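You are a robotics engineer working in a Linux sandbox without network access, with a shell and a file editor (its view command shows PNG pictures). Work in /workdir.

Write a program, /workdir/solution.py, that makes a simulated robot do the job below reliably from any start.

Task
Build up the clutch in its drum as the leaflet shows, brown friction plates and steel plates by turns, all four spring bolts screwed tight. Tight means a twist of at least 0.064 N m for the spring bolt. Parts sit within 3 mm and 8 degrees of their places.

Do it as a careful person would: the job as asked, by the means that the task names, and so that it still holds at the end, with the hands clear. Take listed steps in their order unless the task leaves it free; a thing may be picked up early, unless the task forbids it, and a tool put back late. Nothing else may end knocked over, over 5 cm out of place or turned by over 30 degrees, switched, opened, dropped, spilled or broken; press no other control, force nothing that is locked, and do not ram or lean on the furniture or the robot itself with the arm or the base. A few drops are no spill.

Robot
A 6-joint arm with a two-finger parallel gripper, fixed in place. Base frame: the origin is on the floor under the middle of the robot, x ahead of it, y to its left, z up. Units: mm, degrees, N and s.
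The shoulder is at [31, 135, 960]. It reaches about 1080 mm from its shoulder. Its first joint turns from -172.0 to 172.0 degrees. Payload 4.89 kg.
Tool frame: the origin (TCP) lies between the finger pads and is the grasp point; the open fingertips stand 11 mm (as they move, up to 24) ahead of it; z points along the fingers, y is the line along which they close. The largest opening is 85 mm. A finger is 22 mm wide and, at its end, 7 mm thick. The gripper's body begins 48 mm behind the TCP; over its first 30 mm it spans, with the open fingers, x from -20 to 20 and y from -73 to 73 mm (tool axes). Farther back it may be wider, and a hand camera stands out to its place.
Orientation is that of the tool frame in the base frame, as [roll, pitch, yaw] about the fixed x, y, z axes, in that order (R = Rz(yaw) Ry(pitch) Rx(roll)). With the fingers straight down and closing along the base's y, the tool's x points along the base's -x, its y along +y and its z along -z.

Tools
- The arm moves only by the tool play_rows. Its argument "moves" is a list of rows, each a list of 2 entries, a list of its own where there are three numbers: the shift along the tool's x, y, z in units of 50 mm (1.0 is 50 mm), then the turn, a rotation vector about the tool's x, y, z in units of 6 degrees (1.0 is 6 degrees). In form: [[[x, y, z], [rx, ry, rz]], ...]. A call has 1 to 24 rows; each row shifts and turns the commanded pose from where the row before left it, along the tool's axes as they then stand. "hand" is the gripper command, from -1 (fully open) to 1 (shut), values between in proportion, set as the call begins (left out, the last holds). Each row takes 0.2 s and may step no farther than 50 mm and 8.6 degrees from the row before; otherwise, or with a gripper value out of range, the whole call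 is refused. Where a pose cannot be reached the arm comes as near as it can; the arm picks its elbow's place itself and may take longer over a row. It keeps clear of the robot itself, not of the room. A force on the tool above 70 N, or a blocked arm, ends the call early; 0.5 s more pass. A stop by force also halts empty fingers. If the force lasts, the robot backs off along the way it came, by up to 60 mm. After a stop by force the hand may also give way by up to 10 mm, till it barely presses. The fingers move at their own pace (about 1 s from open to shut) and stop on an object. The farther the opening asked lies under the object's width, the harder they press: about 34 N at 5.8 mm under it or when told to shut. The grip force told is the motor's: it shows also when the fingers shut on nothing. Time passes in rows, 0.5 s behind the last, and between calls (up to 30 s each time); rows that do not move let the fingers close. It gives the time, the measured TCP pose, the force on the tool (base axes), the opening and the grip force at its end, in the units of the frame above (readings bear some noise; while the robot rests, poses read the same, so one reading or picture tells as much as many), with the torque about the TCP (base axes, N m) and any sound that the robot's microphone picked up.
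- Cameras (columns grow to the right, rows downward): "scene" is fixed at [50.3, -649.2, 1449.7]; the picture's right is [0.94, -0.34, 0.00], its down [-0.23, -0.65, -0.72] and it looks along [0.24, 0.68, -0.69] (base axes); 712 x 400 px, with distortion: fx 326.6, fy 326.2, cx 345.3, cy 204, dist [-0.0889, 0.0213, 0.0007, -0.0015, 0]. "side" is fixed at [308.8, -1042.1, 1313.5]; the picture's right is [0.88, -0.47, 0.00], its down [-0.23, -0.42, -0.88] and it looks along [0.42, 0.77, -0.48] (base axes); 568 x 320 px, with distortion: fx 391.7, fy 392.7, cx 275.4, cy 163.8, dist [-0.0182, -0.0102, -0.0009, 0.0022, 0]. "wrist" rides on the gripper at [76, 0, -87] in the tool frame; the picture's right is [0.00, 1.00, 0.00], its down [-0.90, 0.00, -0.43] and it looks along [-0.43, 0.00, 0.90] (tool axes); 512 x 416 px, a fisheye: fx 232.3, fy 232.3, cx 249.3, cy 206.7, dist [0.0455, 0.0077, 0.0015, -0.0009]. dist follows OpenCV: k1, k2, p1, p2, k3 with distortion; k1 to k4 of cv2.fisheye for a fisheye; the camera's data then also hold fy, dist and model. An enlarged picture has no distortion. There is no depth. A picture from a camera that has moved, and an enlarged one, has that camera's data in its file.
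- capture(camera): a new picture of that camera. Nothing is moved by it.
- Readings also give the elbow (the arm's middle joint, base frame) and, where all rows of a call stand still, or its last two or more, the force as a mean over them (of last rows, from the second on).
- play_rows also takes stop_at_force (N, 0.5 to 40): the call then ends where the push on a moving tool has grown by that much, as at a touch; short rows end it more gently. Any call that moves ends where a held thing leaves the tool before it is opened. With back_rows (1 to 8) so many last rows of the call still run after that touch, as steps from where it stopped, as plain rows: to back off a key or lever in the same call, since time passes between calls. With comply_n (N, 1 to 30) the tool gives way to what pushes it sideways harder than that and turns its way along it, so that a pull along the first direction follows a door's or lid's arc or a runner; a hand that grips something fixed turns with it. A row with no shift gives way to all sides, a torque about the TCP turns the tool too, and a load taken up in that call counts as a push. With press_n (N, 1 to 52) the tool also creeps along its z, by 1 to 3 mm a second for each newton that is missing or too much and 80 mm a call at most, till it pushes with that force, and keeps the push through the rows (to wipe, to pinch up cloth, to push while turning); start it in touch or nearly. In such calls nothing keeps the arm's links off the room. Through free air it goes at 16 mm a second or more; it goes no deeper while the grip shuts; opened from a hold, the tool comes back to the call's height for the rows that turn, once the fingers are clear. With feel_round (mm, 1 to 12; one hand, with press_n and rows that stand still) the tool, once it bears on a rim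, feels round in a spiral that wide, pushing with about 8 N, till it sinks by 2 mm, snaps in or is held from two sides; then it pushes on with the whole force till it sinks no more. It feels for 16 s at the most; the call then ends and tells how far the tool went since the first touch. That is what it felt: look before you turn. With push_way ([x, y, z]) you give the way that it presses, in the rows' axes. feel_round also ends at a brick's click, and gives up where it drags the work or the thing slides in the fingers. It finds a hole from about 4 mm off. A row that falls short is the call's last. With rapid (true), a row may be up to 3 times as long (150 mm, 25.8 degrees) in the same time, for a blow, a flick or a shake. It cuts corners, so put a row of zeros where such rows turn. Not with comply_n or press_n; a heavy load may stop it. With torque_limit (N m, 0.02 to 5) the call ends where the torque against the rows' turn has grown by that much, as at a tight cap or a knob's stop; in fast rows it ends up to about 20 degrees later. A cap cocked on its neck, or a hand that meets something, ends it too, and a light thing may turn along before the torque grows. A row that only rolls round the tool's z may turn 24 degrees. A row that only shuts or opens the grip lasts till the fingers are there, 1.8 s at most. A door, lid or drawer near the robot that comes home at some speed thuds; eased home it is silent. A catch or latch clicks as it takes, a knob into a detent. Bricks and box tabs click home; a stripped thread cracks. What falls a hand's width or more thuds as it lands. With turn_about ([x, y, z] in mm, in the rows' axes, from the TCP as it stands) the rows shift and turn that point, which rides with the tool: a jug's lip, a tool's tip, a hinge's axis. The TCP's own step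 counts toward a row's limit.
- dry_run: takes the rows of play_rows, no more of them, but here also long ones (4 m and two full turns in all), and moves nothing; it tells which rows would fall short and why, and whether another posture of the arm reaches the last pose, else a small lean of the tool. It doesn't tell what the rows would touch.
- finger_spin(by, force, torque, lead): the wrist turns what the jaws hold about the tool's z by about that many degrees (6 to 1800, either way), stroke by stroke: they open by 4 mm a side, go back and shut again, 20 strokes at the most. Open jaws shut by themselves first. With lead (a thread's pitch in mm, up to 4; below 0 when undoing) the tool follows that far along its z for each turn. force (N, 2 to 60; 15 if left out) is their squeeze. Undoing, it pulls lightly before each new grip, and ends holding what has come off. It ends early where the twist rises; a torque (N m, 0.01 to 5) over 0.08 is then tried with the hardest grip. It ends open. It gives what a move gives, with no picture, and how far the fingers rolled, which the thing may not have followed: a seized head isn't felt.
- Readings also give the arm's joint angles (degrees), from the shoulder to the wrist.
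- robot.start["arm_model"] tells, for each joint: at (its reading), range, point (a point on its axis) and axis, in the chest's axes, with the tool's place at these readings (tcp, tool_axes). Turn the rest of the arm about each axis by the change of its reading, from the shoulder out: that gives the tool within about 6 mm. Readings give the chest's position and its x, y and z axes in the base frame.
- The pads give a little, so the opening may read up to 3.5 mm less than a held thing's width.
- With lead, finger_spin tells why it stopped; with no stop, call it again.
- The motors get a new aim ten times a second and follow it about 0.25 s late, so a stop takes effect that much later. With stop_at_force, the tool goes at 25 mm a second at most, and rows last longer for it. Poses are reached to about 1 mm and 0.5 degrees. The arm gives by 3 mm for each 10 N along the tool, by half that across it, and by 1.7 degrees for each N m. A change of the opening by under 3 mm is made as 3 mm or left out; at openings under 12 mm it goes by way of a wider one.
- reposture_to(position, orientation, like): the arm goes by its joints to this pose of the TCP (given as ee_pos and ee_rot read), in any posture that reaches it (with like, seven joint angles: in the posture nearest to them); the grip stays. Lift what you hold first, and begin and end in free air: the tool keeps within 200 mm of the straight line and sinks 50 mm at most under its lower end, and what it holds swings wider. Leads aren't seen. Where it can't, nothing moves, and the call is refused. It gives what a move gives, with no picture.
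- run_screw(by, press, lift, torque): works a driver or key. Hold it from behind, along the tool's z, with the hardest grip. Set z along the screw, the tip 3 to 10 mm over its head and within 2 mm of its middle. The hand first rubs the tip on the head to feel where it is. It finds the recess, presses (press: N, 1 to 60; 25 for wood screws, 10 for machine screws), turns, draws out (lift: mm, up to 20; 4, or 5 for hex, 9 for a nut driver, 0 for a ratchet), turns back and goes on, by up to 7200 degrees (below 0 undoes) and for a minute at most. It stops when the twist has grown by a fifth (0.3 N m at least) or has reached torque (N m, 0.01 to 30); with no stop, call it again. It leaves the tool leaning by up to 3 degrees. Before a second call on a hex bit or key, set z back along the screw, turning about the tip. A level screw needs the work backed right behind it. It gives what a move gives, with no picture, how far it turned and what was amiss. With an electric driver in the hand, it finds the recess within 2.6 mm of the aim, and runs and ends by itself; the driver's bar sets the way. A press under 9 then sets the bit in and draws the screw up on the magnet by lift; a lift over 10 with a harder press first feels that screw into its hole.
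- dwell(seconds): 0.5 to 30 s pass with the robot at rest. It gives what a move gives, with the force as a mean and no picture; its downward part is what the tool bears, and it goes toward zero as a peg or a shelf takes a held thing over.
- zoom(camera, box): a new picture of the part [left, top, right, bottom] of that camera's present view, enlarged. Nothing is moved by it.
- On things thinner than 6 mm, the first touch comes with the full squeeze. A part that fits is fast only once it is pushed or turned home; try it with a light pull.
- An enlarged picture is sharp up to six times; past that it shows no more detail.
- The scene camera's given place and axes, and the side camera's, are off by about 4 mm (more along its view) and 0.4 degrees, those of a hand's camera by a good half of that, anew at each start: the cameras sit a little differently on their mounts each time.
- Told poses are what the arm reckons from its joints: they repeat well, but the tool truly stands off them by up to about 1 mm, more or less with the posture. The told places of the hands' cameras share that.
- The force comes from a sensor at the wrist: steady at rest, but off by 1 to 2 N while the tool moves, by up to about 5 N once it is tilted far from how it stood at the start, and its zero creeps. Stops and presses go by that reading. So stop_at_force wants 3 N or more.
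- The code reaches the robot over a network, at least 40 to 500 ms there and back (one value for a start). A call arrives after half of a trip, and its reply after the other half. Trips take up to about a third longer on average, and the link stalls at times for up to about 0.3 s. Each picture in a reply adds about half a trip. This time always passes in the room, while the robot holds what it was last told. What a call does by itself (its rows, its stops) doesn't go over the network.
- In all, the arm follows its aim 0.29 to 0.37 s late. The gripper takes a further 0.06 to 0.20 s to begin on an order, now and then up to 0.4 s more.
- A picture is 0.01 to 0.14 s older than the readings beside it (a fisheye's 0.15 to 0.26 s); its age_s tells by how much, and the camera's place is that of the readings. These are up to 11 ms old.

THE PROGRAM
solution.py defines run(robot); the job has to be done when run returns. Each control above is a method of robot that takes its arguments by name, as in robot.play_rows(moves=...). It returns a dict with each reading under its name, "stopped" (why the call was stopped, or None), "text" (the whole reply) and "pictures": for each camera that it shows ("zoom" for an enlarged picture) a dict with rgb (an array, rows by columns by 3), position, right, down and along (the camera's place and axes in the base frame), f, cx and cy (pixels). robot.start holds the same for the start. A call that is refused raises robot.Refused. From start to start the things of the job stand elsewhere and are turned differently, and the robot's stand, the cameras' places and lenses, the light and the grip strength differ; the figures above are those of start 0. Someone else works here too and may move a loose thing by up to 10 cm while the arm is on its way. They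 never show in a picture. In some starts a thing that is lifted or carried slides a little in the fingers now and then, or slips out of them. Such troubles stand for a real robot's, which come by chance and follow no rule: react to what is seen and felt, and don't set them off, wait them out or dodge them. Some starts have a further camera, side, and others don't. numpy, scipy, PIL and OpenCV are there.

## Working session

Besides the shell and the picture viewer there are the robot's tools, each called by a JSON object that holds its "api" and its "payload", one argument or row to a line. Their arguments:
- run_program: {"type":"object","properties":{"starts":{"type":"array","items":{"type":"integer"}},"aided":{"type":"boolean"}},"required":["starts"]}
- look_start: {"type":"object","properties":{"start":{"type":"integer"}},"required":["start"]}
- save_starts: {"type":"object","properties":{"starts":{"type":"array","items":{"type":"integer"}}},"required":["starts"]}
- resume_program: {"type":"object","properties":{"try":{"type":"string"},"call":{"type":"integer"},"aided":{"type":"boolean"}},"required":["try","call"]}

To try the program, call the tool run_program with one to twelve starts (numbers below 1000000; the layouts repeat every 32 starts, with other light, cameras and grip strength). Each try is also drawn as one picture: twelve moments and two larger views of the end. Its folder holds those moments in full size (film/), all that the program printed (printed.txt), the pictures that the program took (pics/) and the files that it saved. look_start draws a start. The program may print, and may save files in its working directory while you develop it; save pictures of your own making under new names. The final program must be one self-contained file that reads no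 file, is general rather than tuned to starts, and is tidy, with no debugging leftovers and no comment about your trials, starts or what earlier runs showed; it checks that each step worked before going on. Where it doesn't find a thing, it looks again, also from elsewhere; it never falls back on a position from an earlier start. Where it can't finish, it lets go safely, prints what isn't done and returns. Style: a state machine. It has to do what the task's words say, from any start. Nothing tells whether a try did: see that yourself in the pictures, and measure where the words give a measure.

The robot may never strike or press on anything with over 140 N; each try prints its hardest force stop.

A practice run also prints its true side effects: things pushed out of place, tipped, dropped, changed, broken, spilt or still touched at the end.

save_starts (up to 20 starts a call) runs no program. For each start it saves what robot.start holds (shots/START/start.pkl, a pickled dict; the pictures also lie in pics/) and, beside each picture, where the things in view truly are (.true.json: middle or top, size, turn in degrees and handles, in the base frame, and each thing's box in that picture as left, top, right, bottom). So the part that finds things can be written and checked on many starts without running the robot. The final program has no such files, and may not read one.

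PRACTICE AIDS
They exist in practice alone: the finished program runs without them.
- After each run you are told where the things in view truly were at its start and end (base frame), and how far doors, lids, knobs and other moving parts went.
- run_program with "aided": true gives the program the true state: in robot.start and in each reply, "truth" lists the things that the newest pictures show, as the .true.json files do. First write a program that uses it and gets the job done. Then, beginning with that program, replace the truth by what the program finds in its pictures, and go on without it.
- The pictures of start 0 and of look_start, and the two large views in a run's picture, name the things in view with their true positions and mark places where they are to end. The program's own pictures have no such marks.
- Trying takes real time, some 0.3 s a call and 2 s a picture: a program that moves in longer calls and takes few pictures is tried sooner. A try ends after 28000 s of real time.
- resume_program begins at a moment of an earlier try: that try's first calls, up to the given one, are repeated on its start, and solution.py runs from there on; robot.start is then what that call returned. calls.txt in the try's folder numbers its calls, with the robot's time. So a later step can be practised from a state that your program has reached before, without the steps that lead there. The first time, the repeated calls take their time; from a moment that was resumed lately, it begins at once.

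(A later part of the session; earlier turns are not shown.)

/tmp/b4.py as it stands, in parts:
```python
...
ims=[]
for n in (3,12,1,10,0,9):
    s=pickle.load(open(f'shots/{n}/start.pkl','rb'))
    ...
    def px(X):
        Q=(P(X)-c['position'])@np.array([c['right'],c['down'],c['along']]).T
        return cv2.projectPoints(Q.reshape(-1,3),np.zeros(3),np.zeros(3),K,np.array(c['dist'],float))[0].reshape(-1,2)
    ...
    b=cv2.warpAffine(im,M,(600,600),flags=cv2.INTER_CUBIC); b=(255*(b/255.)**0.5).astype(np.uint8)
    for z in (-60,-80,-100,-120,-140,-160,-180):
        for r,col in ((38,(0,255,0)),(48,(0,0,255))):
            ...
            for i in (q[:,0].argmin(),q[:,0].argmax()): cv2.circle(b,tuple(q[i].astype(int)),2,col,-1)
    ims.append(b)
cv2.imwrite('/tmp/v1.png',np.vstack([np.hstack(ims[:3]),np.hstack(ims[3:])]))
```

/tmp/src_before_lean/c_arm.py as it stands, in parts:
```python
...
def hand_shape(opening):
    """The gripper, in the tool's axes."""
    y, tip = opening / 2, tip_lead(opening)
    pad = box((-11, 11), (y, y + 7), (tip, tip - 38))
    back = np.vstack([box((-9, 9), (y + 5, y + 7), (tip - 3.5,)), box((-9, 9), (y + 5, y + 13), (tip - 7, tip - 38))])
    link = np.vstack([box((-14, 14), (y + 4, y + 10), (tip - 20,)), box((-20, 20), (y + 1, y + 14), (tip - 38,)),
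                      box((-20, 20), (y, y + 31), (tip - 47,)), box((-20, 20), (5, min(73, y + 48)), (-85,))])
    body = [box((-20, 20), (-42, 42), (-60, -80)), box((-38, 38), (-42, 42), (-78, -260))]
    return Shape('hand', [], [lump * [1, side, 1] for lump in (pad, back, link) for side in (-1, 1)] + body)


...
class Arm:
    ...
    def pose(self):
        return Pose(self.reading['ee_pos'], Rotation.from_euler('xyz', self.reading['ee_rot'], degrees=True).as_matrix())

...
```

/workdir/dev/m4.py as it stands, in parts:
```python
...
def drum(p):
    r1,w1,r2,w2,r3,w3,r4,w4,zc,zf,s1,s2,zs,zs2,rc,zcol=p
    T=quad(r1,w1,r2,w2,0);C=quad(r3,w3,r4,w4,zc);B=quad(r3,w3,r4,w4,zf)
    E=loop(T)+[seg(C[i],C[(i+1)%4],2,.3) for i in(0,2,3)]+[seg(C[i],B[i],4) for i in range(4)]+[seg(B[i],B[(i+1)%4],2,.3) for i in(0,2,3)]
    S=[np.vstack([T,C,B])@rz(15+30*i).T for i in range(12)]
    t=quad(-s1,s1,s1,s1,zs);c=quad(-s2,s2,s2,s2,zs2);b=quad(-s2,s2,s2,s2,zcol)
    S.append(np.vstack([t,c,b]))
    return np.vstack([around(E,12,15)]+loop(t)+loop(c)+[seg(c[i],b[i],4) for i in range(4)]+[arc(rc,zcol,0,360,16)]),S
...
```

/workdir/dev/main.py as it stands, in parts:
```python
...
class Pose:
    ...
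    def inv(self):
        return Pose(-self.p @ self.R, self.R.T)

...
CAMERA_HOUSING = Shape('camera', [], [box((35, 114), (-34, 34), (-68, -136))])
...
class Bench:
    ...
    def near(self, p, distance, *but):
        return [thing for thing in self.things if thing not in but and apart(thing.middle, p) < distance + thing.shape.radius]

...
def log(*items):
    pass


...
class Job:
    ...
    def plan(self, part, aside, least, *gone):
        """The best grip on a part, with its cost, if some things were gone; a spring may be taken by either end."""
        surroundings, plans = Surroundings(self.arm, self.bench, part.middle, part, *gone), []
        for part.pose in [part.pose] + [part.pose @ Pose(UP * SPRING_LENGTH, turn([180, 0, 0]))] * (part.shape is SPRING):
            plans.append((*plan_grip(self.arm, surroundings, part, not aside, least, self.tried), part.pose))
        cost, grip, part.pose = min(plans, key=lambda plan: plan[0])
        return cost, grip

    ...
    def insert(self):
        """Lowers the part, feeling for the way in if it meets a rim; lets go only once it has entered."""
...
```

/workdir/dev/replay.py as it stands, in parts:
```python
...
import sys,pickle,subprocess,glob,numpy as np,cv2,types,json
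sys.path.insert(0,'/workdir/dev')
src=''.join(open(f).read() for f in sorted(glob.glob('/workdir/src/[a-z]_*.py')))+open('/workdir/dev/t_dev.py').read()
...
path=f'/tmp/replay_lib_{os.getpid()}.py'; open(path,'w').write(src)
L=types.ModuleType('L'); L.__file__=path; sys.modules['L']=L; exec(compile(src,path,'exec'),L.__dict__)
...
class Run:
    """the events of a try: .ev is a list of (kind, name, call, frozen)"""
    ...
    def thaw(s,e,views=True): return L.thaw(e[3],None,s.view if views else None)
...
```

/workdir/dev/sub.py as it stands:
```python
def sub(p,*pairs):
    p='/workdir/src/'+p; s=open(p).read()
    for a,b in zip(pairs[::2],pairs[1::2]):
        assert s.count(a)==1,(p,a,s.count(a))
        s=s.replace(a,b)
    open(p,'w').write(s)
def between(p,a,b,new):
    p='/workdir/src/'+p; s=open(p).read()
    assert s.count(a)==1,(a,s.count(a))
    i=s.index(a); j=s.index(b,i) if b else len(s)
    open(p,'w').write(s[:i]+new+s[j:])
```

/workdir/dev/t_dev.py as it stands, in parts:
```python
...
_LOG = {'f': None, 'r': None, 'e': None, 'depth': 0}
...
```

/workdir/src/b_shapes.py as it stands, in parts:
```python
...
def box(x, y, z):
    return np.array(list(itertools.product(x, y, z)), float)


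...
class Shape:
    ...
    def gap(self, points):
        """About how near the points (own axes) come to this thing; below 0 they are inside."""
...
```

View /tmp/v1.png

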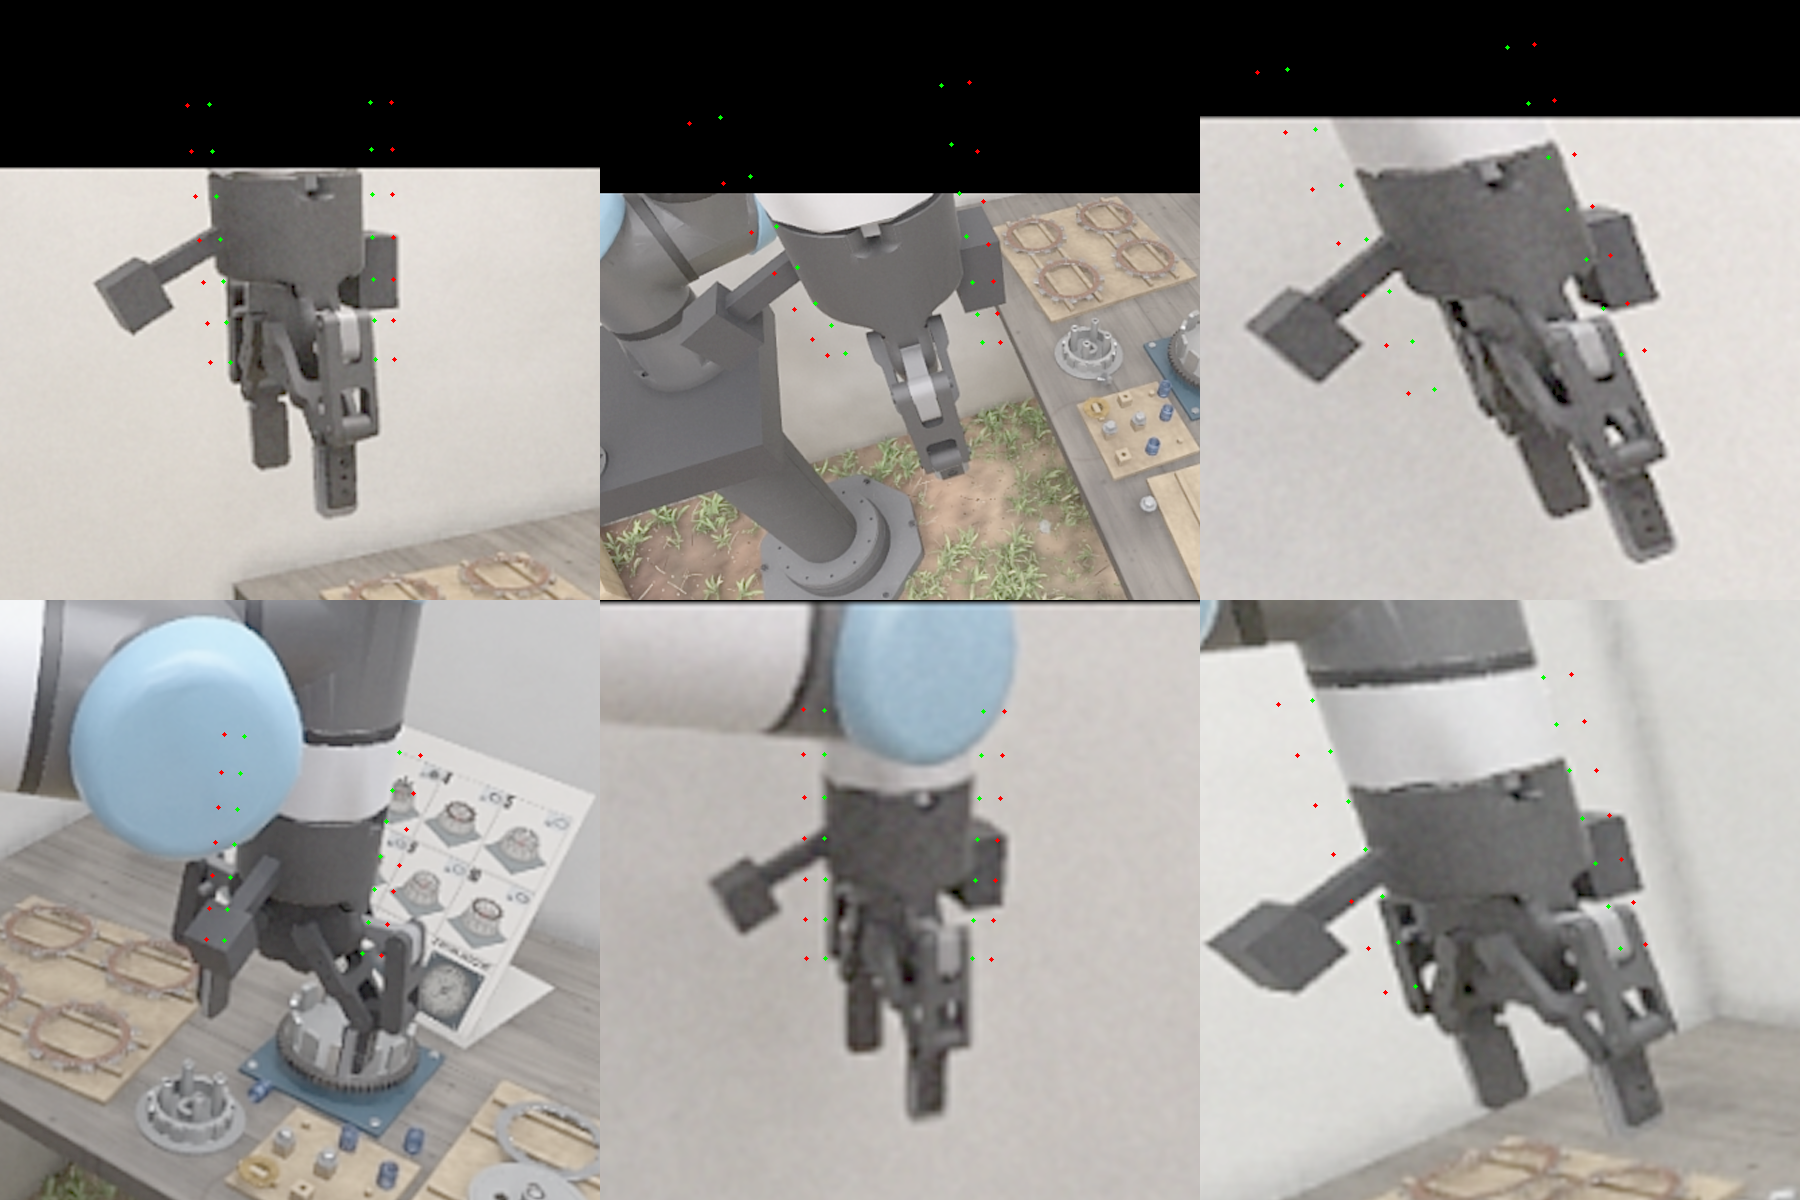

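```bash
cd /workdir; python3 - <<'E'
s=open('/tmp/b4.py').read()
a=s.index('    for z in'); b=s.index('    ims.append(b)')
s=s[:a]+'''    for B,col in ((L.box((-54,-30),(-16,16),(-86,-122)),(0,0,255)),(L.CAMERA_HOUSING.corners,(0,255,0))):
        q=px(B)@M[:,:2].T+M[:,2]
        cv2.polylines(b,[cv2.convexHull(q.astype(np.int32))],True,col,1)
'''+s[b:]
s=s.replace("(3,12,1,10,0,9)","(3,12,1,15,0,9)")
open('/tmp/b5.py','w').write(s)
E
python3 /tmp/b5.py; cat dev/sub.py; sed -n 1,75p src/b_shapes.py
```

```text
def sub(p,*pairs):
    p='/workdir/src/'+p; s=open(p).read()
    for a,b in zip(pairs[::2],pairs[1::2]):
        assert s.count(a)==1,(p,a,s.count(a))
        s=s.replace(a,b)
    open(p,'w').write(s)
def between(p,a,b,new):
    p='/workdir/src/'+p; s=open(p).read()
    assert s.count(a)==1,(a,s.count(a))
    i=s.index(a); j=s.index(b,i) if b else len(s)
    open(p,'w').write(s[:i]+new+s[j:])

# ------------------------------------------------------- shapes of the parts
# An edge point is a row: place (3), direction (3), shade.  Shade 1 says that
# the face on the left of the direction is the darker one, 0 says nothing.

def arc(r, z, count, start=0.0, end=360.0, centre=(0, 0), shade=0):
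    a = np.radians(start + (end - start) * (np.arange(count) + 0.5) / count)
    c, s, one = np.cos(a), np.sin(a), np.ones(count)
    return np.c_[centre[0] + r * c, centre[1] + r * s, z * one, -s, c, 0 * one, shade * one]


def line(a, b, count, shade=0):
    a, b = np.array(a, float), np.array(b, float)
    t = (np.arange(count)[:, None] + 1.0) / (count + 1)
    return np.c_[a + (b - a) * t, np.tile([*unit(b - a), shade], (count, 1))]


def chain(corners, count, closed=False):
    corners = list(corners) + ([corners[0]] if closed else [])
    return np.vstack([line(a, b, count) for a, b in zip(corners, corners[1:])])


def band(inner, outer, z):
    """The outline of a ring, which has the ring on its left."""
    return np.vstack([arc(outer, z, 60), arc(inner, z, 50) * [1, 1, 1, -1, -1, -1, 1]])


def placed(edges, pose):
    return np.c_[pose(edges[:, :3]), edges[:, 3:6] @ pose.R.T, edges[:, 6]]


def around(count, edges, first=0.0):
    edges = np.vstack(edges)
    return np.vstack([placed(edges, level((0, 0, 0), first + 360 * i / count)) for i in range(count)])


def quad(r1, w1, r2, w2, z):
    return np.array([[r1, -w1, z], [r2, -w2, z], [r2, w2, z], [r1, w1, z]], float)


def square(half, z):
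    return quad(-half, half, half, half, z)


def box(x, y, z):
    return np.array(list(itertools.product(x, y, z)), float)


def cylinder(r, z0, z1, centre=(0, 0), sides=20):
    return np.vstack([arc(r, z, sides, centre=centre)[:, :3] for z in (z0, z1)])


def copies(count, corners, first=0.0):
    return [np.vstack(corners) @ about_z(first + 360 * i / count).T for i in range(count)]


def ring(inner, outer, z0, z1):
    sector = [arc(inner / np.cos(np.radians(15)), z, 2, -15, 45)[:, :3] for z in (z0, z1)]
    return copies(12, sector + [arc(outer, z, 3, -7.5, 37.5)[:, :3] for z in (z0, z1)])


class Shape:
    """A thing's edges, the convex lumps that make it up, and its round shafts.

    The origin is the middle of its underside.  `period` is the turn after
    which it looks the same, and `tilts` are the angles at which it comes to
    rest.  `outline` bounds a flat face that is easy to spot, by its edges or,
    if there is one, by its `tint` (weights of red, green and blue).
    """

    def __init__(self, name, edges, lumps, period=360.0, outline=None, tint=None, shafts=(), tilts=(0,)):
        self.name, self.period, self.shafts, self.tilts = name, period, shafts, tilts
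        self.outline, self.tint = outline, tint
        self.edges = np.vstack(edges) if edges else np.zeros((0, 7))
        self.lumps = list(lumps)
```

View /tmp/v1.png

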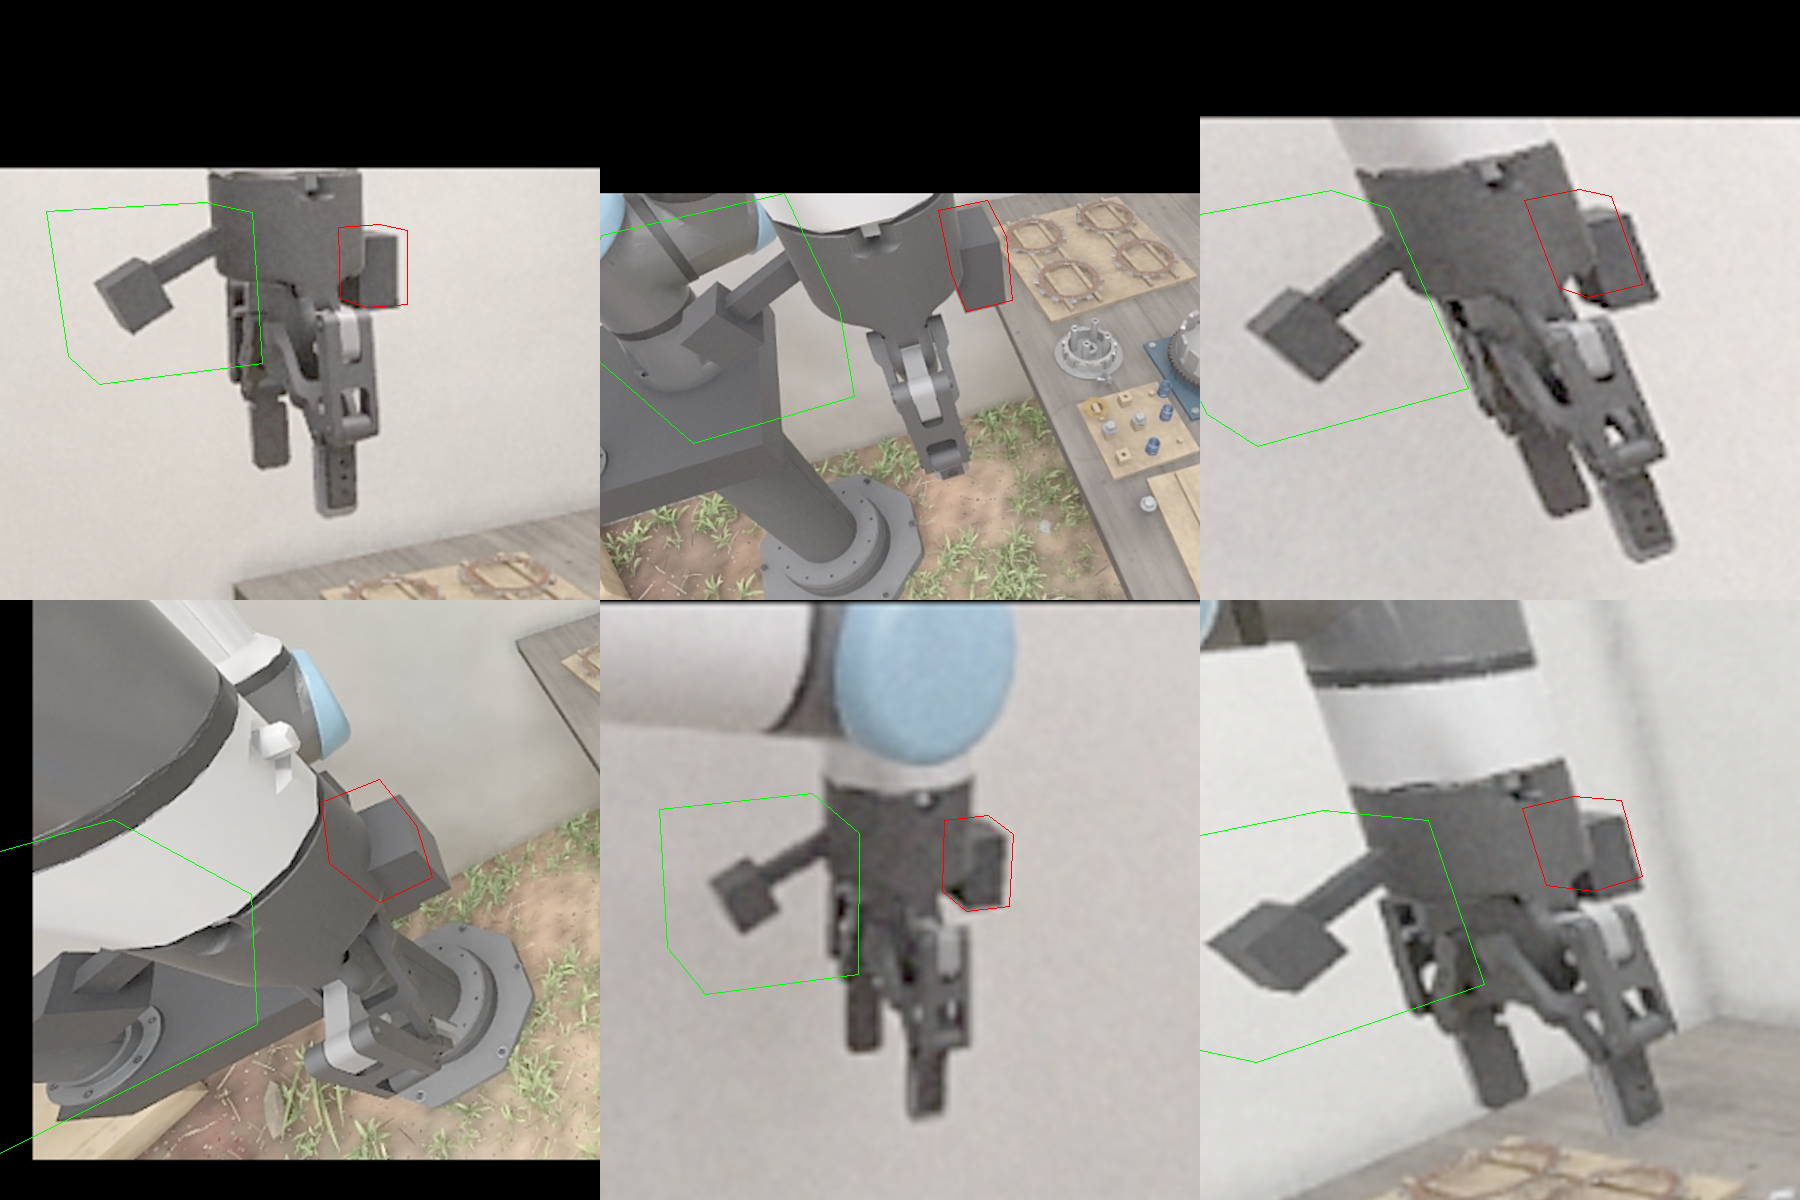

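```bash
cd /workdir; cat > /tmp/e1.py <<'E'
import sys; sys.path.insert(0,'/workdir/dev')
from sub import *
sub('c_arm.py',"""    body = [box((-20, 20), (-42, 42), (-60, -80)), box((-38, 38), (-42, 42), (-78, -260))]""",
"""    body = [box((-20, 20), (-42, 42), (-60, -80)), box((-38, 38), (-42, 42), (-78, -260)), box((-57, -30), (-19, 19), (-82, -200))]""")
E
python3 /tmp/e1.py; sed -n 75,125p src/b_shapes.py; grep -n "hand_shape\|CAMERA_HOUSING" src/d_vision.py; cat > /tmp/t3.py <<'E'
import sys,time; sys.path.insert(0,'/workdir/dev')
from replay import *
L._LOG['f']=sys.stdout
for run in ('043_start328','043_start320','043_start333','043_start325','043_start335'):
    R=Run(run)
    e=[e for e in R.ev if e[0]=='state' and e[1]=='choose'][-1]
    if run.endswith('325'): e=[e for e in R.ev if e[0]=='state' and e[1]=='choose' and e[2]<=814][-1]
    job=R.thaw(e); job.tries=0; b=job.bench
    for w in [t for t in b.loose if t.shape is job.step]:
        L.log(run,e[2],w,b.drum.pose.inv(w.middle),b.drum.pose.R.T@w.pose.axis)
        L.log('  overlap',[(t.shape,w.shape.gap(w.pose.inv(t.pose(t.shape.skin)))) for t in b.near(w.middle,15,w) if w.shape.gap(w.pose.inv(t.pose(t.shape.skin)))<2])
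        for aside in (False,True):
            for least in (0.8,-1.5,-3,-6):
                c,g=job.plan(w,aside,least)
                if g: L.log('  ',aside,least,c,g.width,g.entry,g.flush,L.between(-(w.pose@g.tool).axis,L.UP)); break
E
python3 /tmp/t3.py; dev/lg.sh 043_start328 1020 2000 | tail -22
```

```text
        self.lumps = list(lumps)
        self.planes = [np.unique(ConvexHull(lump).equations.round(5), axis=0) for lump in self.lumps]
        self.corners = np.vstack(self.lumps)
        self.height = self.corners[:, 2].max()
        self.middle = UP * (self.height + self.corners[:, 2].min()) / 2
        self.radius = np.linalg.norm(self.corners - self.middle, axis=1).max()

    def skin(self):
        """Points all over the surface, about 2 mm apart."""
        points = []
        for lump in self.lumps:
            for a, b, c in lump[ConvexHull(lump).simplices]:
                u, v = (np.linspace(0, 1, int(np.linalg.norm(p - a) / 2) + 2) for p in (b, c))
                u, v = (w.ravel() for w in np.meshgrid(u, v))
                points.append((a + np.outer(u, b - a) + np.outer(v, c - a))[u + v <= 1.001])
        points = np.vstack(points)
        return points[np.unique((points / 1.5).round(), axis=0, return_index=True)[1]]

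    def hides(self, points, eye):
        """Which points (own axes) this thing hides from the eye."""
        hidden = np.zeros(len(points), bool)
        sight = unit(eye - points)
        if not (np.linalg.norm(np.cross(points - self.middle, sight), axis=1) < self.radius).any():
            return hidden
        for planes in self.planes:
            rate = sight @ planes[:, :3].T
            reach = -(points @ planes[:, :3].T + planes[:, 3] + 0.2) / np.where(abs(rate) < 1e-9, 1e-9, rate)
            enter = np.where(rate < 0, reach, 0).max(1)
            hidden |= enter < np.where(rate >= 0, reach, np.inf).min(1)
        return hidden

    def gap(self, points):
        """About how near the points (own axes) come to this thing; below 0 they are inside."""
        least = 6.0
        for lump, planes in zip(self.lumps, self.planes):
            near = points[((points > lump.min(0) - least) & (points < lump.max(0) + least)).all(1)]
            if len(near):
                least = min(least, (near @ planes[:, :3].T + planes[:, 3]).max(1).min())
        return least

    def seen_from(self, eye):
        """The edge points, shaft outlines included, that show from the eye (own axes)."""
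        edges = [self.edges]
        for r, z0, z1, centre, count in self.shafts:
            edges += shaft_sides(r, z0, z1, centre, count, eye)[0]
        edges = np.vstack(edges)
        return edges[~self.hides(edges[:, :3], eye)]


def shaft_sides(r, z0, z1, centre, count, eye):
62:        self.hand = hand_shape(round(opening))
 043_start328 1068 <spring [801.9 -208.8 760.9] y-180 t80.7> [-69.5 5.8 20.2] [-1.0 -0.0 0.2]
   overlap ((drum, -4.49), (base, 1.06))
    False -3 100.77 19 28 False 47.64
    True -3 109.29 19 28 False 22.01
 043_start320 73 <washer [717.7 -220.3 743.7] y0 t3.4> [-101.0 -4.3 4.1] [0.0 0.1 1.0]
   overlap ((base, 0.95), (kit, -0.64))
    False -3 92.12 38 43 False 19.40
    True -3 95.83 10 19 False 27.27
 043_start333 700 <bolt [935.0 -97.7 818.6] y-98 t155.2> [16.4 18.1 79.1] [0.3 -0.3 -0.9]
   overlap ((hub, -3.07), (pressure, -3.25), (spring, -3.22))
    True -6 181.74 21 30 False 16.29
 043_start325 814 <bolt [836.8 -333.4 753.4] y30 t179.7> [-82.7 -169.1 13.9] [0.0 0.0 -1.0]
   overlap ((rack, -0.09))
    True 0.80 70.90 21 26 False 35.75
 043_start335 638 <bolt [774.0 131.2 758.6] y-49 t53.9> [-48.1 345.4 18.9] [-0.1 0.8 0.6]
   overlap ((rack, -0.65))
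    False 0.80 13.98 12.00 21.00 False 41.90
    True 0.80 19.68 21 30 False 0.29
 043_start335 638 <bolt [712.8 -230.9 750.1] y93 t112.9> [-107.9 -16.8 10.4] [-0.1 0.9 -0.4]
   overlap ()
    True -3 116.21 21 30 False 40.93
 043_start335 638 <bolt [801.9 -195.8 819.0] y-64 t156.9> [-19.0 18.5 79.3] [0.3 -0.2 -0.9]
   overlap ((hub, -2.73), (pressure, -3.11), (spring, -3.12))
    True -1.50 94.18 21 26 False 14.18
#1056 on clutch <spring [829.0 -210.7 819.4] y-145 t84.5> 0.55
#1068 GiveUp: there is no room to grip the spring
#1070 cpu 1000.70
```

```bash
cd /workdir; cat src/d_vision.py
```

```text
# ------------------------------------------------------------------- seeing

def camera_pose(picture):
    axes = Rotation.from_matrix(np.array([picture['right'], picture['down'], picture['along']]).T)
    return Pose(picture['position'], axes.as_matrix())


class Camera:
    """The wrist camera.  `error` is its true pose relative to the told one, `grey` its colour cast."""

    def __init__(self, arm):
        self.arm = arm
        picture = arm.robot.start['pictures']['wrist']
        self.lens = {key: picture[key] for key in ('f', 'cx', 'cy', 'dist')}
        self.size = np.array(picture['rgb'].shape[1::-1])
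        self.mount = arm.pose.inv @ camera_pose(picture)
        self.error = Pose()
        self.grey = np.ones(3, np.float32)

    def look(self, centre, radius):
        """An enlarged picture that shows a ball round the centre."""
        middle = (self.arm.pose @ self.mount).inv(centre)
        rim = middle + arc(radius, 0, 16)[:, :3] @ swing(UP, unit(middle)).T
        off = np.arctan2(np.hypot(rim[:, 0], rim[:, 1]), rim[:, 2])
        off = off * (1 + sum(k * off ** (2 * i + 2) for i, k in enumerate(self.lens['dist'])))
        pixels = unit(rim[:, :2]) * off[:, None] * self.lens['f'] + [self.lens['cx'], self.lens['cy']]
        low = np.clip(pixels.min(0), 0, self.size - 40)
        high = np.clip(pixels.max(0), low + 30, self.size)
        reply = self.arm.robot.zoom(camera='wrist', box=[int(v) for v in (*low, *high)])
        return View(reply['pictures']['zoom'], self, self.arm.opening, centre)

    def calibrate(self, drum, views):
        """Learns its error and colour cast from views of the empty drum; returns the drum's pose and how well it fits."""
        spread, points = [8, 8, 8, 2, 3, 3, 3, 0.4, 0.4, 0.4], DRUM.edges[::20, :3]
        singly = [identify(DRUM, drum(DRUM.middle), [view], [drum.R], 6, 10)[0] for view in views]
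        pixels = np.array([view.pixels(pose(points)) for view, pose in zip(views, singly)])

        def model(x):
            return drum.varied([*x[:3], 0, 0, x[3]]), self.error.varied(x[4:])

        def residuals(x):
            pose, error = model(x)
            return ([view.pixels(pose(points), view.told @ error) for view in views] - pixels).ravel()
        drum, self.error = model(solve(residuals, np.zeros(len(spread)), spread, 8))
        x, share = adjust(DRUM, [visible_edges(DRUM, drum, view) for view in views], views, model, spread, 1.0)
        drum, self.error = model(x)
        metal = drum(DRUM.skin[DRUM.skin[:, 2] > DRUM_FLOOR - 0.1][::10])
        colours = np.vstack([view.sample(view.image, view.pixels(metal))[view.shows(metal)] for view in views])
        colours = colours[(colours.max(1) < 240) & (colours.min(1) > 50)]
        self.grey = np.median(colours / colours.mean(1, keepdims=True), 0)
        return drum, share


class View:
    """One enlarged picture and the place that it was taken from."""

    def __init__(self, picture, camera, opening, centre):
        self.camera, self.centre = camera, np.array(centre, float)
        self.told = camera_pose(picture)
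        self.tool = self.told @ camera.mount.inv
        self.hand = hand_shape(round(opening))
        self.f, self.middle = picture['f'], np.array([picture['cx'], picture['cy']])
        self.image = cv2.GaussianBlur(picture['rgb'].astype(np.float32), (0, 0), 0.8)
        self.frame = (cv2.blur(self.image.max(2), (9, 9)) > 6).astype(np.uint8)
        self.frame[:6] = self.frame[-6:] = self.frame[:, :6] = self.frame[:, -6:] = 0
        self.clear = self.without([(self.hand, self.tool)], self.frame, 3)
        self.fields = {}

    @property
    def eye(self):
        return self.told @ self.camera.error

    def pixels(self, points, eye=None):
        q = (eye or self.eye).inv(points)
        return self.f * q[..., :2] / np.maximum(q[..., 2:], 8.0) + self.middle

    def on_plane(self, p, z):
        """Where the line of sight through a point meets a level plane."""
        sight = p - self.eye.p
        return p + sight * (z - p[2]) / min(sight[2], -1.0)

    def grain(self, p):
        """Size of a pixel at a place."""
        return max(self.eye.inv(p)[2], 8.0) / self.f

    def without(self, things, mask, margin):
        """The mask with the pixels taken out that these things cover."""
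        mask = mask.copy()
        for shape, pose in things:
            for lump in shape.lumps:
                outline = cv2.convexHull(self.pixels(pose(lump)).round().astype(np.int32))
                cv2.fillConvexPoly(mask, outline, 0)
        return cv2.erode(mask, np.ones((2 * margin + 1,) * 2, np.uint8))

    @staticmethod
    def sample(image, pixels, smooth=True):
        pixels = np.asarray(pixels, np.float32)
        flat = pixels.reshape(-1, pixels.shape[-2], 2)
        values = cv2.remap(image, flat, None, cv2.INTER_LINEAR if smooth else cv2.INTER_NEAREST)
        return values.reshape(pixels.shape[:-1] + image.shape[2:])

    def shows(self, points):
        """Which points are in the picture and not behind the hand."""
        points = np.atleast_2d(points)
        pixels = self.pixels(points)
        shown = self.sample(self.clear, pixels, False) > 0
        close = ~shown & (self.sample(self.frame, pixels, False) > 0) & (self.tool.inv(points)[:, 2] < 45)
        if close.any():
            shown[close] = ~self.hand.hides(self.tool.inv(points[close]), self.tool.inv(self.eye.p))
        return shown

    def laid_on(self, places, image, mask):
        """An image and its mask as they fall on a grid of places."""
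        pixels = self.pixels(places)
        blur = 0.45 * apart(places[0, 0], places[0, 1]) / self.grain(self.centre)
        image = cv2.GaussianBlur(image, (0, 0), blur) if blur > 0.6 else image
        return self.sample(image, pixels), self.sample(mask, pixels, False)

    def blue(self):
        """Bright where the springs' colour is, with the gaps between their coils filled."""
        image = self.image / self.camera.grey
        blue = 2.5 * np.minimum(cv2.GaussianBlur(image[..., 2] - image[..., 1], (0, 0), 0.7), 42)
        size = 2 * int(1.4 / self.grain(self.centre)) + 3
        return cv2.morphologyEx(blue, cv2.MORPH_CLOSE, cv2.getStructuringElement(cv2.MORPH_ELLIPSE, (size, size)))

    def bronze(self):
        """Bright where the washer's colour is, in light and shade alike."""
        red, _, blue = np.moveaxis(self.image / self.camera.grey, 2, 0)
        return cv2.GaussianBlur(260 * (red - blue) / (red + blue + 16), (0, 0), 0.7)

    def image_for(self, shape):
        return self.blue if shape is SPRING else self.bronze if shape is WASHER else self.image

    def agreement(self, shape, places, directions, blur):
        """How well edges of the picture run along the given ones, from -1 to 1 for each."""
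        key = (isinstance(shape, Sleeve) and shape, round(max(1.0, blur / self.grain(self.centre))))
        if key not in self.fields:
            self.fields[key] = edge_field(self.image_for(shape), self.frame, key[1])
        pixels = self.pixels(places)
        along = unit(self.pixels(places[len(places) // 2] + directions) - pixels[len(places) // 2])
        field = self.sample(self.fields[key], pixels)
        return -field[..., 0] * (along[..., 0] ** 2 - along[..., 1] ** 2) - field[..., 1] * 2 * along[..., 0] * along[..., 1]

    def match(self, shape, edges, reach, eye=None):
        """For each edge point the picture's edge within reach: pixel, normal, found."""
        pixels = self.pixels(edges[:, :3], eye)
        along = unit(self.pixels(edges[:, :3] + 0.2 * edges[:, 3:6], eye) - pixels)
        normal = np.c_[along[:, 1], -along[:, 0]]
        offsets = np.arange(-reach - 1, reach + 1.01, 0.5)
        track = pixels[:, None] + normal[:, None] * offsets[:, None]
        before, middle, after = (np.atleast_3d(self.sample(self.image_for(shape), track + k * along[:, None]))
                                 for k in (-1.5, 0, 1.5))
        profile = (before + middle + after) / 3
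        change = profile[:, 2:] - profile[:, :-2]
        slope = np.linalg.norm(change, axis=2)
        lengthwise = np.linalg.norm(after - before, axis=2)[:, 2:-2] / 3
        inner = slope[:, 1:-1]
        peaks = (inner >= slope[:, :-2]) & (inner >= slope[:, 2:]) & (inner > 4) & (lengthwise < 0.6 * inner)
        peaks &= edges[:, 6:] * change[:, 1:-1].sum(2) <= 0
        merit = peaks * np.sqrt(inner) * np.exp(-(offsets[2:-2] / reach) ** 2)
        rows, best = np.arange(len(edges)), merit.argmax(1)
        a, b, c = (slope[rows, best + k] for k in range(3))
        offset = offsets[best + 2] + 0.25 * (a - c) / np.minimum(a - 2 * b + c, -1e-6)
        return pixels + normal * offset[:, None], normal, merit.max(1) > 0


def edge_field(image, mask, blur):
    """Edge direction (as a doubled angle) times a strength that levels off at 1."""
    image = cv2.GaussianBlur(image, (0, 0), blur)
    gx, gy = (np.atleast_3d(cv2.Sobel(image, -1, *order, scale=np.hypot(blur, 1) / 8)) for order in ((1, 0), (0, 1)))
    xx, yy, xy = (gx * gx).sum(2), (gy * gy).sum(2), (gx * gy).sum(2)
    half = 40 if image.ndim == 3 else 100
    return np.dstack([xx - yy, 2 * xy]) * (mask / (xx + yy + half))[..., None].astype(np.float32)


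def tint_field(image, mask, tint):
    """The direction in which a tint grows, times a strength that levels off at 1."""
    amount = cv2.GaussianBlur(np.log(image + 10) @ np.float32(tint), (0, 0), 1.0)
    slope = np.dstack([cv2.Sobel(amount, -1, *order, scale=1 / 8) for order in ((1, 0), (0, 1))])
    return slope * (mask / np.sqrt((slope ** 2).sum(2) + 0.04 ** 2))[..., None].astype(np.float32)


def visible_edges(shape, pose, view, others=()):
    """A thing's edge points (own axes) that nothing hides; a spring's don't show against another spring either."""
    edges = shape.seen_from(pose.inv(view.eye.p))
    points = pose(edges[:, :3])
    shown = view.shows(points)
    for other, place in others:
        beyond = (points - view.eye.p) * (shape is other is SPRING)
        shown &= ~other.hides(place.inv(points + beyond), place.inv(view.eye.p))
    return edges[shown]


def solve(residuals, x, spread, scale):
    """One robust Gauss-Newton step; x is expected to lie within `spread` of zero."""
    r = residuals(x)
    slopes = np.stack([(residuals(x + 1e-3 * e) - r) / 1e-3 for e in np.eye(len(x))], 1)
    prior, step = 1 / np.square(spread), np.zeros(len(x))
    for _ in range(6):
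        weights = 1 / (1 + ((r + slopes @ step) / scale) ** 2) ** 2
        step = -np.linalg.solve(slopes.T @ (slopes * weights[:, None]) + np.diag(prior), slopes.T @ (weights * r) + prior * x)
    return x + step


def adjust(shape, edges, views, model, spread, slack):
    """Finds the numbers with which `model` lays the edges on the pictures.

    The model turns them into the thing's pose and the camera's error.  Returns
    the numbers and the share of the edge points that were found.
    """
    x = np.zeros(len(spread))
    seen = [(view, e, view.grain(model(x)[0](shape.middle))) for view, e in zip(views, edges) if len(e)]
    fine = 0.5 if isinstance(shape, Sleeve) else 0.25
    for length in [*np.geomspace(max(slack, 0.5), 0.5, 3 + int(slack > 1.5) + 2 * int(slack > 3)), 0.5]:
        pose, error = model(x)
        reaches = [max(2.0, max(length, 2 * fine) / grain) for _, _, grain in seen]
        matches = [view.match(shape, placed(e, pose), reach, view.told @ error) for (view, e, _), reach in zip(seen, reaches)]

        def residuals(x):
            pose, error = model(x)
            return np.concatenate([((view.pixels(pose(e[:, :3]), view.told @ error) - pixels) * normal).sum(1)[found] / max(1, fine / grain)
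                                   for (view, e, grain), (pixels, normal, found) in zip(seen, matches)])
        x = solve(residuals, x, spread, max(0.7, np.mean(reaches) / 3))
    return x, float((abs(residuals(x)) < 1.0).sum() / sum(len(e) for e in edges))


def fit(shape, guess, views, spread, slack=2.0, others=(), axes=None):
    """Fits a thing's pose; returns it with the share of its visible edges that were found.

    `spread` tells how far it may be shifted and turned from the guess, in its own axes or the given ones.
    """
    edges = [visible_edges(shape, guess, view, others) for view in views]
    if sum(len(e) for e in edges) < max(12, 0.1 * len(shape.edges)):
        return guess, 0.0
    middle = Pose(guess(shape.middle), guess.R if axes is None else axes)
    from_middle = middle.inv @ guess

    def model(x):
        return middle.varied(x) @ from_middle, views[0].camera.error
    x, share = adjust(shape, edges, views, model, spread, slack)
    return model(x)[0], share


def search(shape, turns, places, views, blur, others=()):
    """For each orientation the place of the thing's middle that suits the pictures best; the best pose first."""
    centre, found = places.mean(0), []
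    for R in turns:
        pose = Pose(centre - R @ shape.middle, R)
        scores, count = np.zeros(len(places)), 10
        for view in views:
            edges = placed(visible_edges(shape, pose, view, others), pose)
            if len(edges):
                scores += view.agreement(shape, edges[:, :3] + (places - centre)[:, None], edges[:, 3:6], blur).sum(1)
                count += len(edges)
        found.append((scores.max() / count, pose.shifted(places[scores.argmax()] - centre)))
    return sorted(found, key=lambda item: -item[0])


def sightings(shape, views, centre, half, yaws, count):
    """Where a thing's outline shows best, with its underside on the level of the centre: (score, pose)."""
    outline, lift = shape.outline, UP * shape.outline[0, 2]
    radius = np.linalg.norm(outline[:, :2], axis=1).max()
    grain = float(np.clip(radius / 28, 1.2, 3.0))
    places = centre + lift + grid(half + radius, grain)
    field, cover = 0, 0
    for view in views:
        image, clear = view.laid_on(places, view.image, view.clear)
        clear = cv2.erode(clear, np.ones((5, 5), np.uint8))
        field = field + (tint_field(image, clear, shape.tint) if shape.tint else edge_field(image, clear, 1.0))
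        cover = cover + clear
    field = field / np.maximum(cover, 1)[..., None].astype(np.float32)
    size, scores = int(radius / grain) + 2, []
    for yaw in yaws:
        edges = placed(outline, level((0, 0, 0), yaw))
        columns, rows = (edges[:, :2] / grain + size).round().astype(int).T
        x, y = edges[:, 3], edges[:, 4]
        weights = np.c_[-y, x] if shape.tint else np.c_[y * y - x * x, -2 * x * y]
        kernel = np.zeros((2 * size + 1, 2 * size + 1, 2), np.float32)
        np.add.at(kernel, (rows, columns), weights / len(edges))
        scores.append(sum(cv2.filter2D(field[..., i], -1, kernel[..., i], borderType=cv2.BORDER_CONSTANT) for i in (0, 1)))
    score, turned, found = np.max(scores, 0), np.argmax(scores, 0), []
    while len(found) < count and score.max() > 0.15:
        row, column = np.unravel_index(score.argmax(), score.shape)
        found.append((float(score.max()), level(places[row, column] - lift, yaws[turned[row, column]])))
        cv2.circle(score, (int(column), int(row)), int(0.3 * radius / grain), 0, -1)
    return found


def leaning_sightings(shape, view, centre, half, count):
    """Where a thing's round outline shows best at any tilt: (score, middle, the likeliest orientations)."""
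    step = float(np.clip(shape.radius / 18, 1.5, 3.0))
    spacing = np.degrees(1.8 * step / shape.radius)
    turns = [about_z(way) @ turn([0, tilt, 0]) for tilt in np.arange(spacing, 80, spacing)
             for way in np.arange(0, 360, spacing / np.sin(np.radians(tilt)))]
    places, scores = centre + grid(half, step).reshape(-1, 3), []
    for R in turns:
        edges = placed(shape.outline[::3], Pose(-R @ shape.middle, R))
        scores.append(view.agreement(shape, edges[:, :3] + places[:, None], edges[:, 3:6], 0.6 * step).mean(1))
    scores, found = np.array(scores), []
    for _ in range(count):
        best = places[scores.max(0).argmax()]
        near = np.linalg.norm(places - best, axis=1) < 4 * step
        found.append((float(scores.max()), best, [turns[i] for i in np.argsort(-scores[:, near].max(1))[:8]]))
        scores[:, near] = -1
    return found


def spins_of(shape):
    """The turns about its own axis that a search for a thing has to try."""
    return np.arange(0, shape.period, min(15.0, 220 / shape.radius)) if shape.period > 1 else [0]


def resting_turns(shape):
    """The orientations in which a thing is looked for."""
    spins, turns = spins_of(shape), []
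    for tilt in shape.tilts:
        if tilt % 180 == 0:
            turns += [about_z(spin) @ turn([0, tilt, 0]) for spin in spins]
        else:
            turns += [about_z(way) @ turn([0, tilt, 0]) @ about_z(spin) for way in range(0, 360, 20) for spin in spins[::2]]
    return turns


def best_fit(shape, turns, places, views, step, spread, others=(), axes=None):
    """Searches and fits; a fit that rests on a small part of the thing's edges counts for less."""
    fits = []
    for _, pose in search(shape, turns, places, views, 0.6 * step, others)[:3]:
        pose, share = fit(shape, pose, views, spread, 1.5 * step, others, axes)
        seen = max(len(visible_edges(shape, pose, view, others)) / len(shape.seen_from(pose.inv(view.eye.p))) for view in views)
        fits.append((pose, share * min(1.0, seen / 0.4)))
    return max(fits, key=lambda found: found[1])


def identify(shape, spot, views, turns, wide, deep, others=()):
    """The best fit of a thing whose middle is `wide` across and `deep` along the first view's sight of a spot."""
    step = float(np.clip(wide / 3, 1.0, 2.0))
    heights = spot[2] + grid(deep, 2.5 * step)[0, :, 0]
    places = np.vstack([views[0].on_plane(spot, z) + grid(wide, step).reshape(-1, 3) for z in heights])
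    spread = [4, 4, 6, 15, 15, 15] if shape.radius < 17 else [4, 4, 6, 5, 5, 5]
    return best_fit(shape, turns, places, views, step, spread, others)
```

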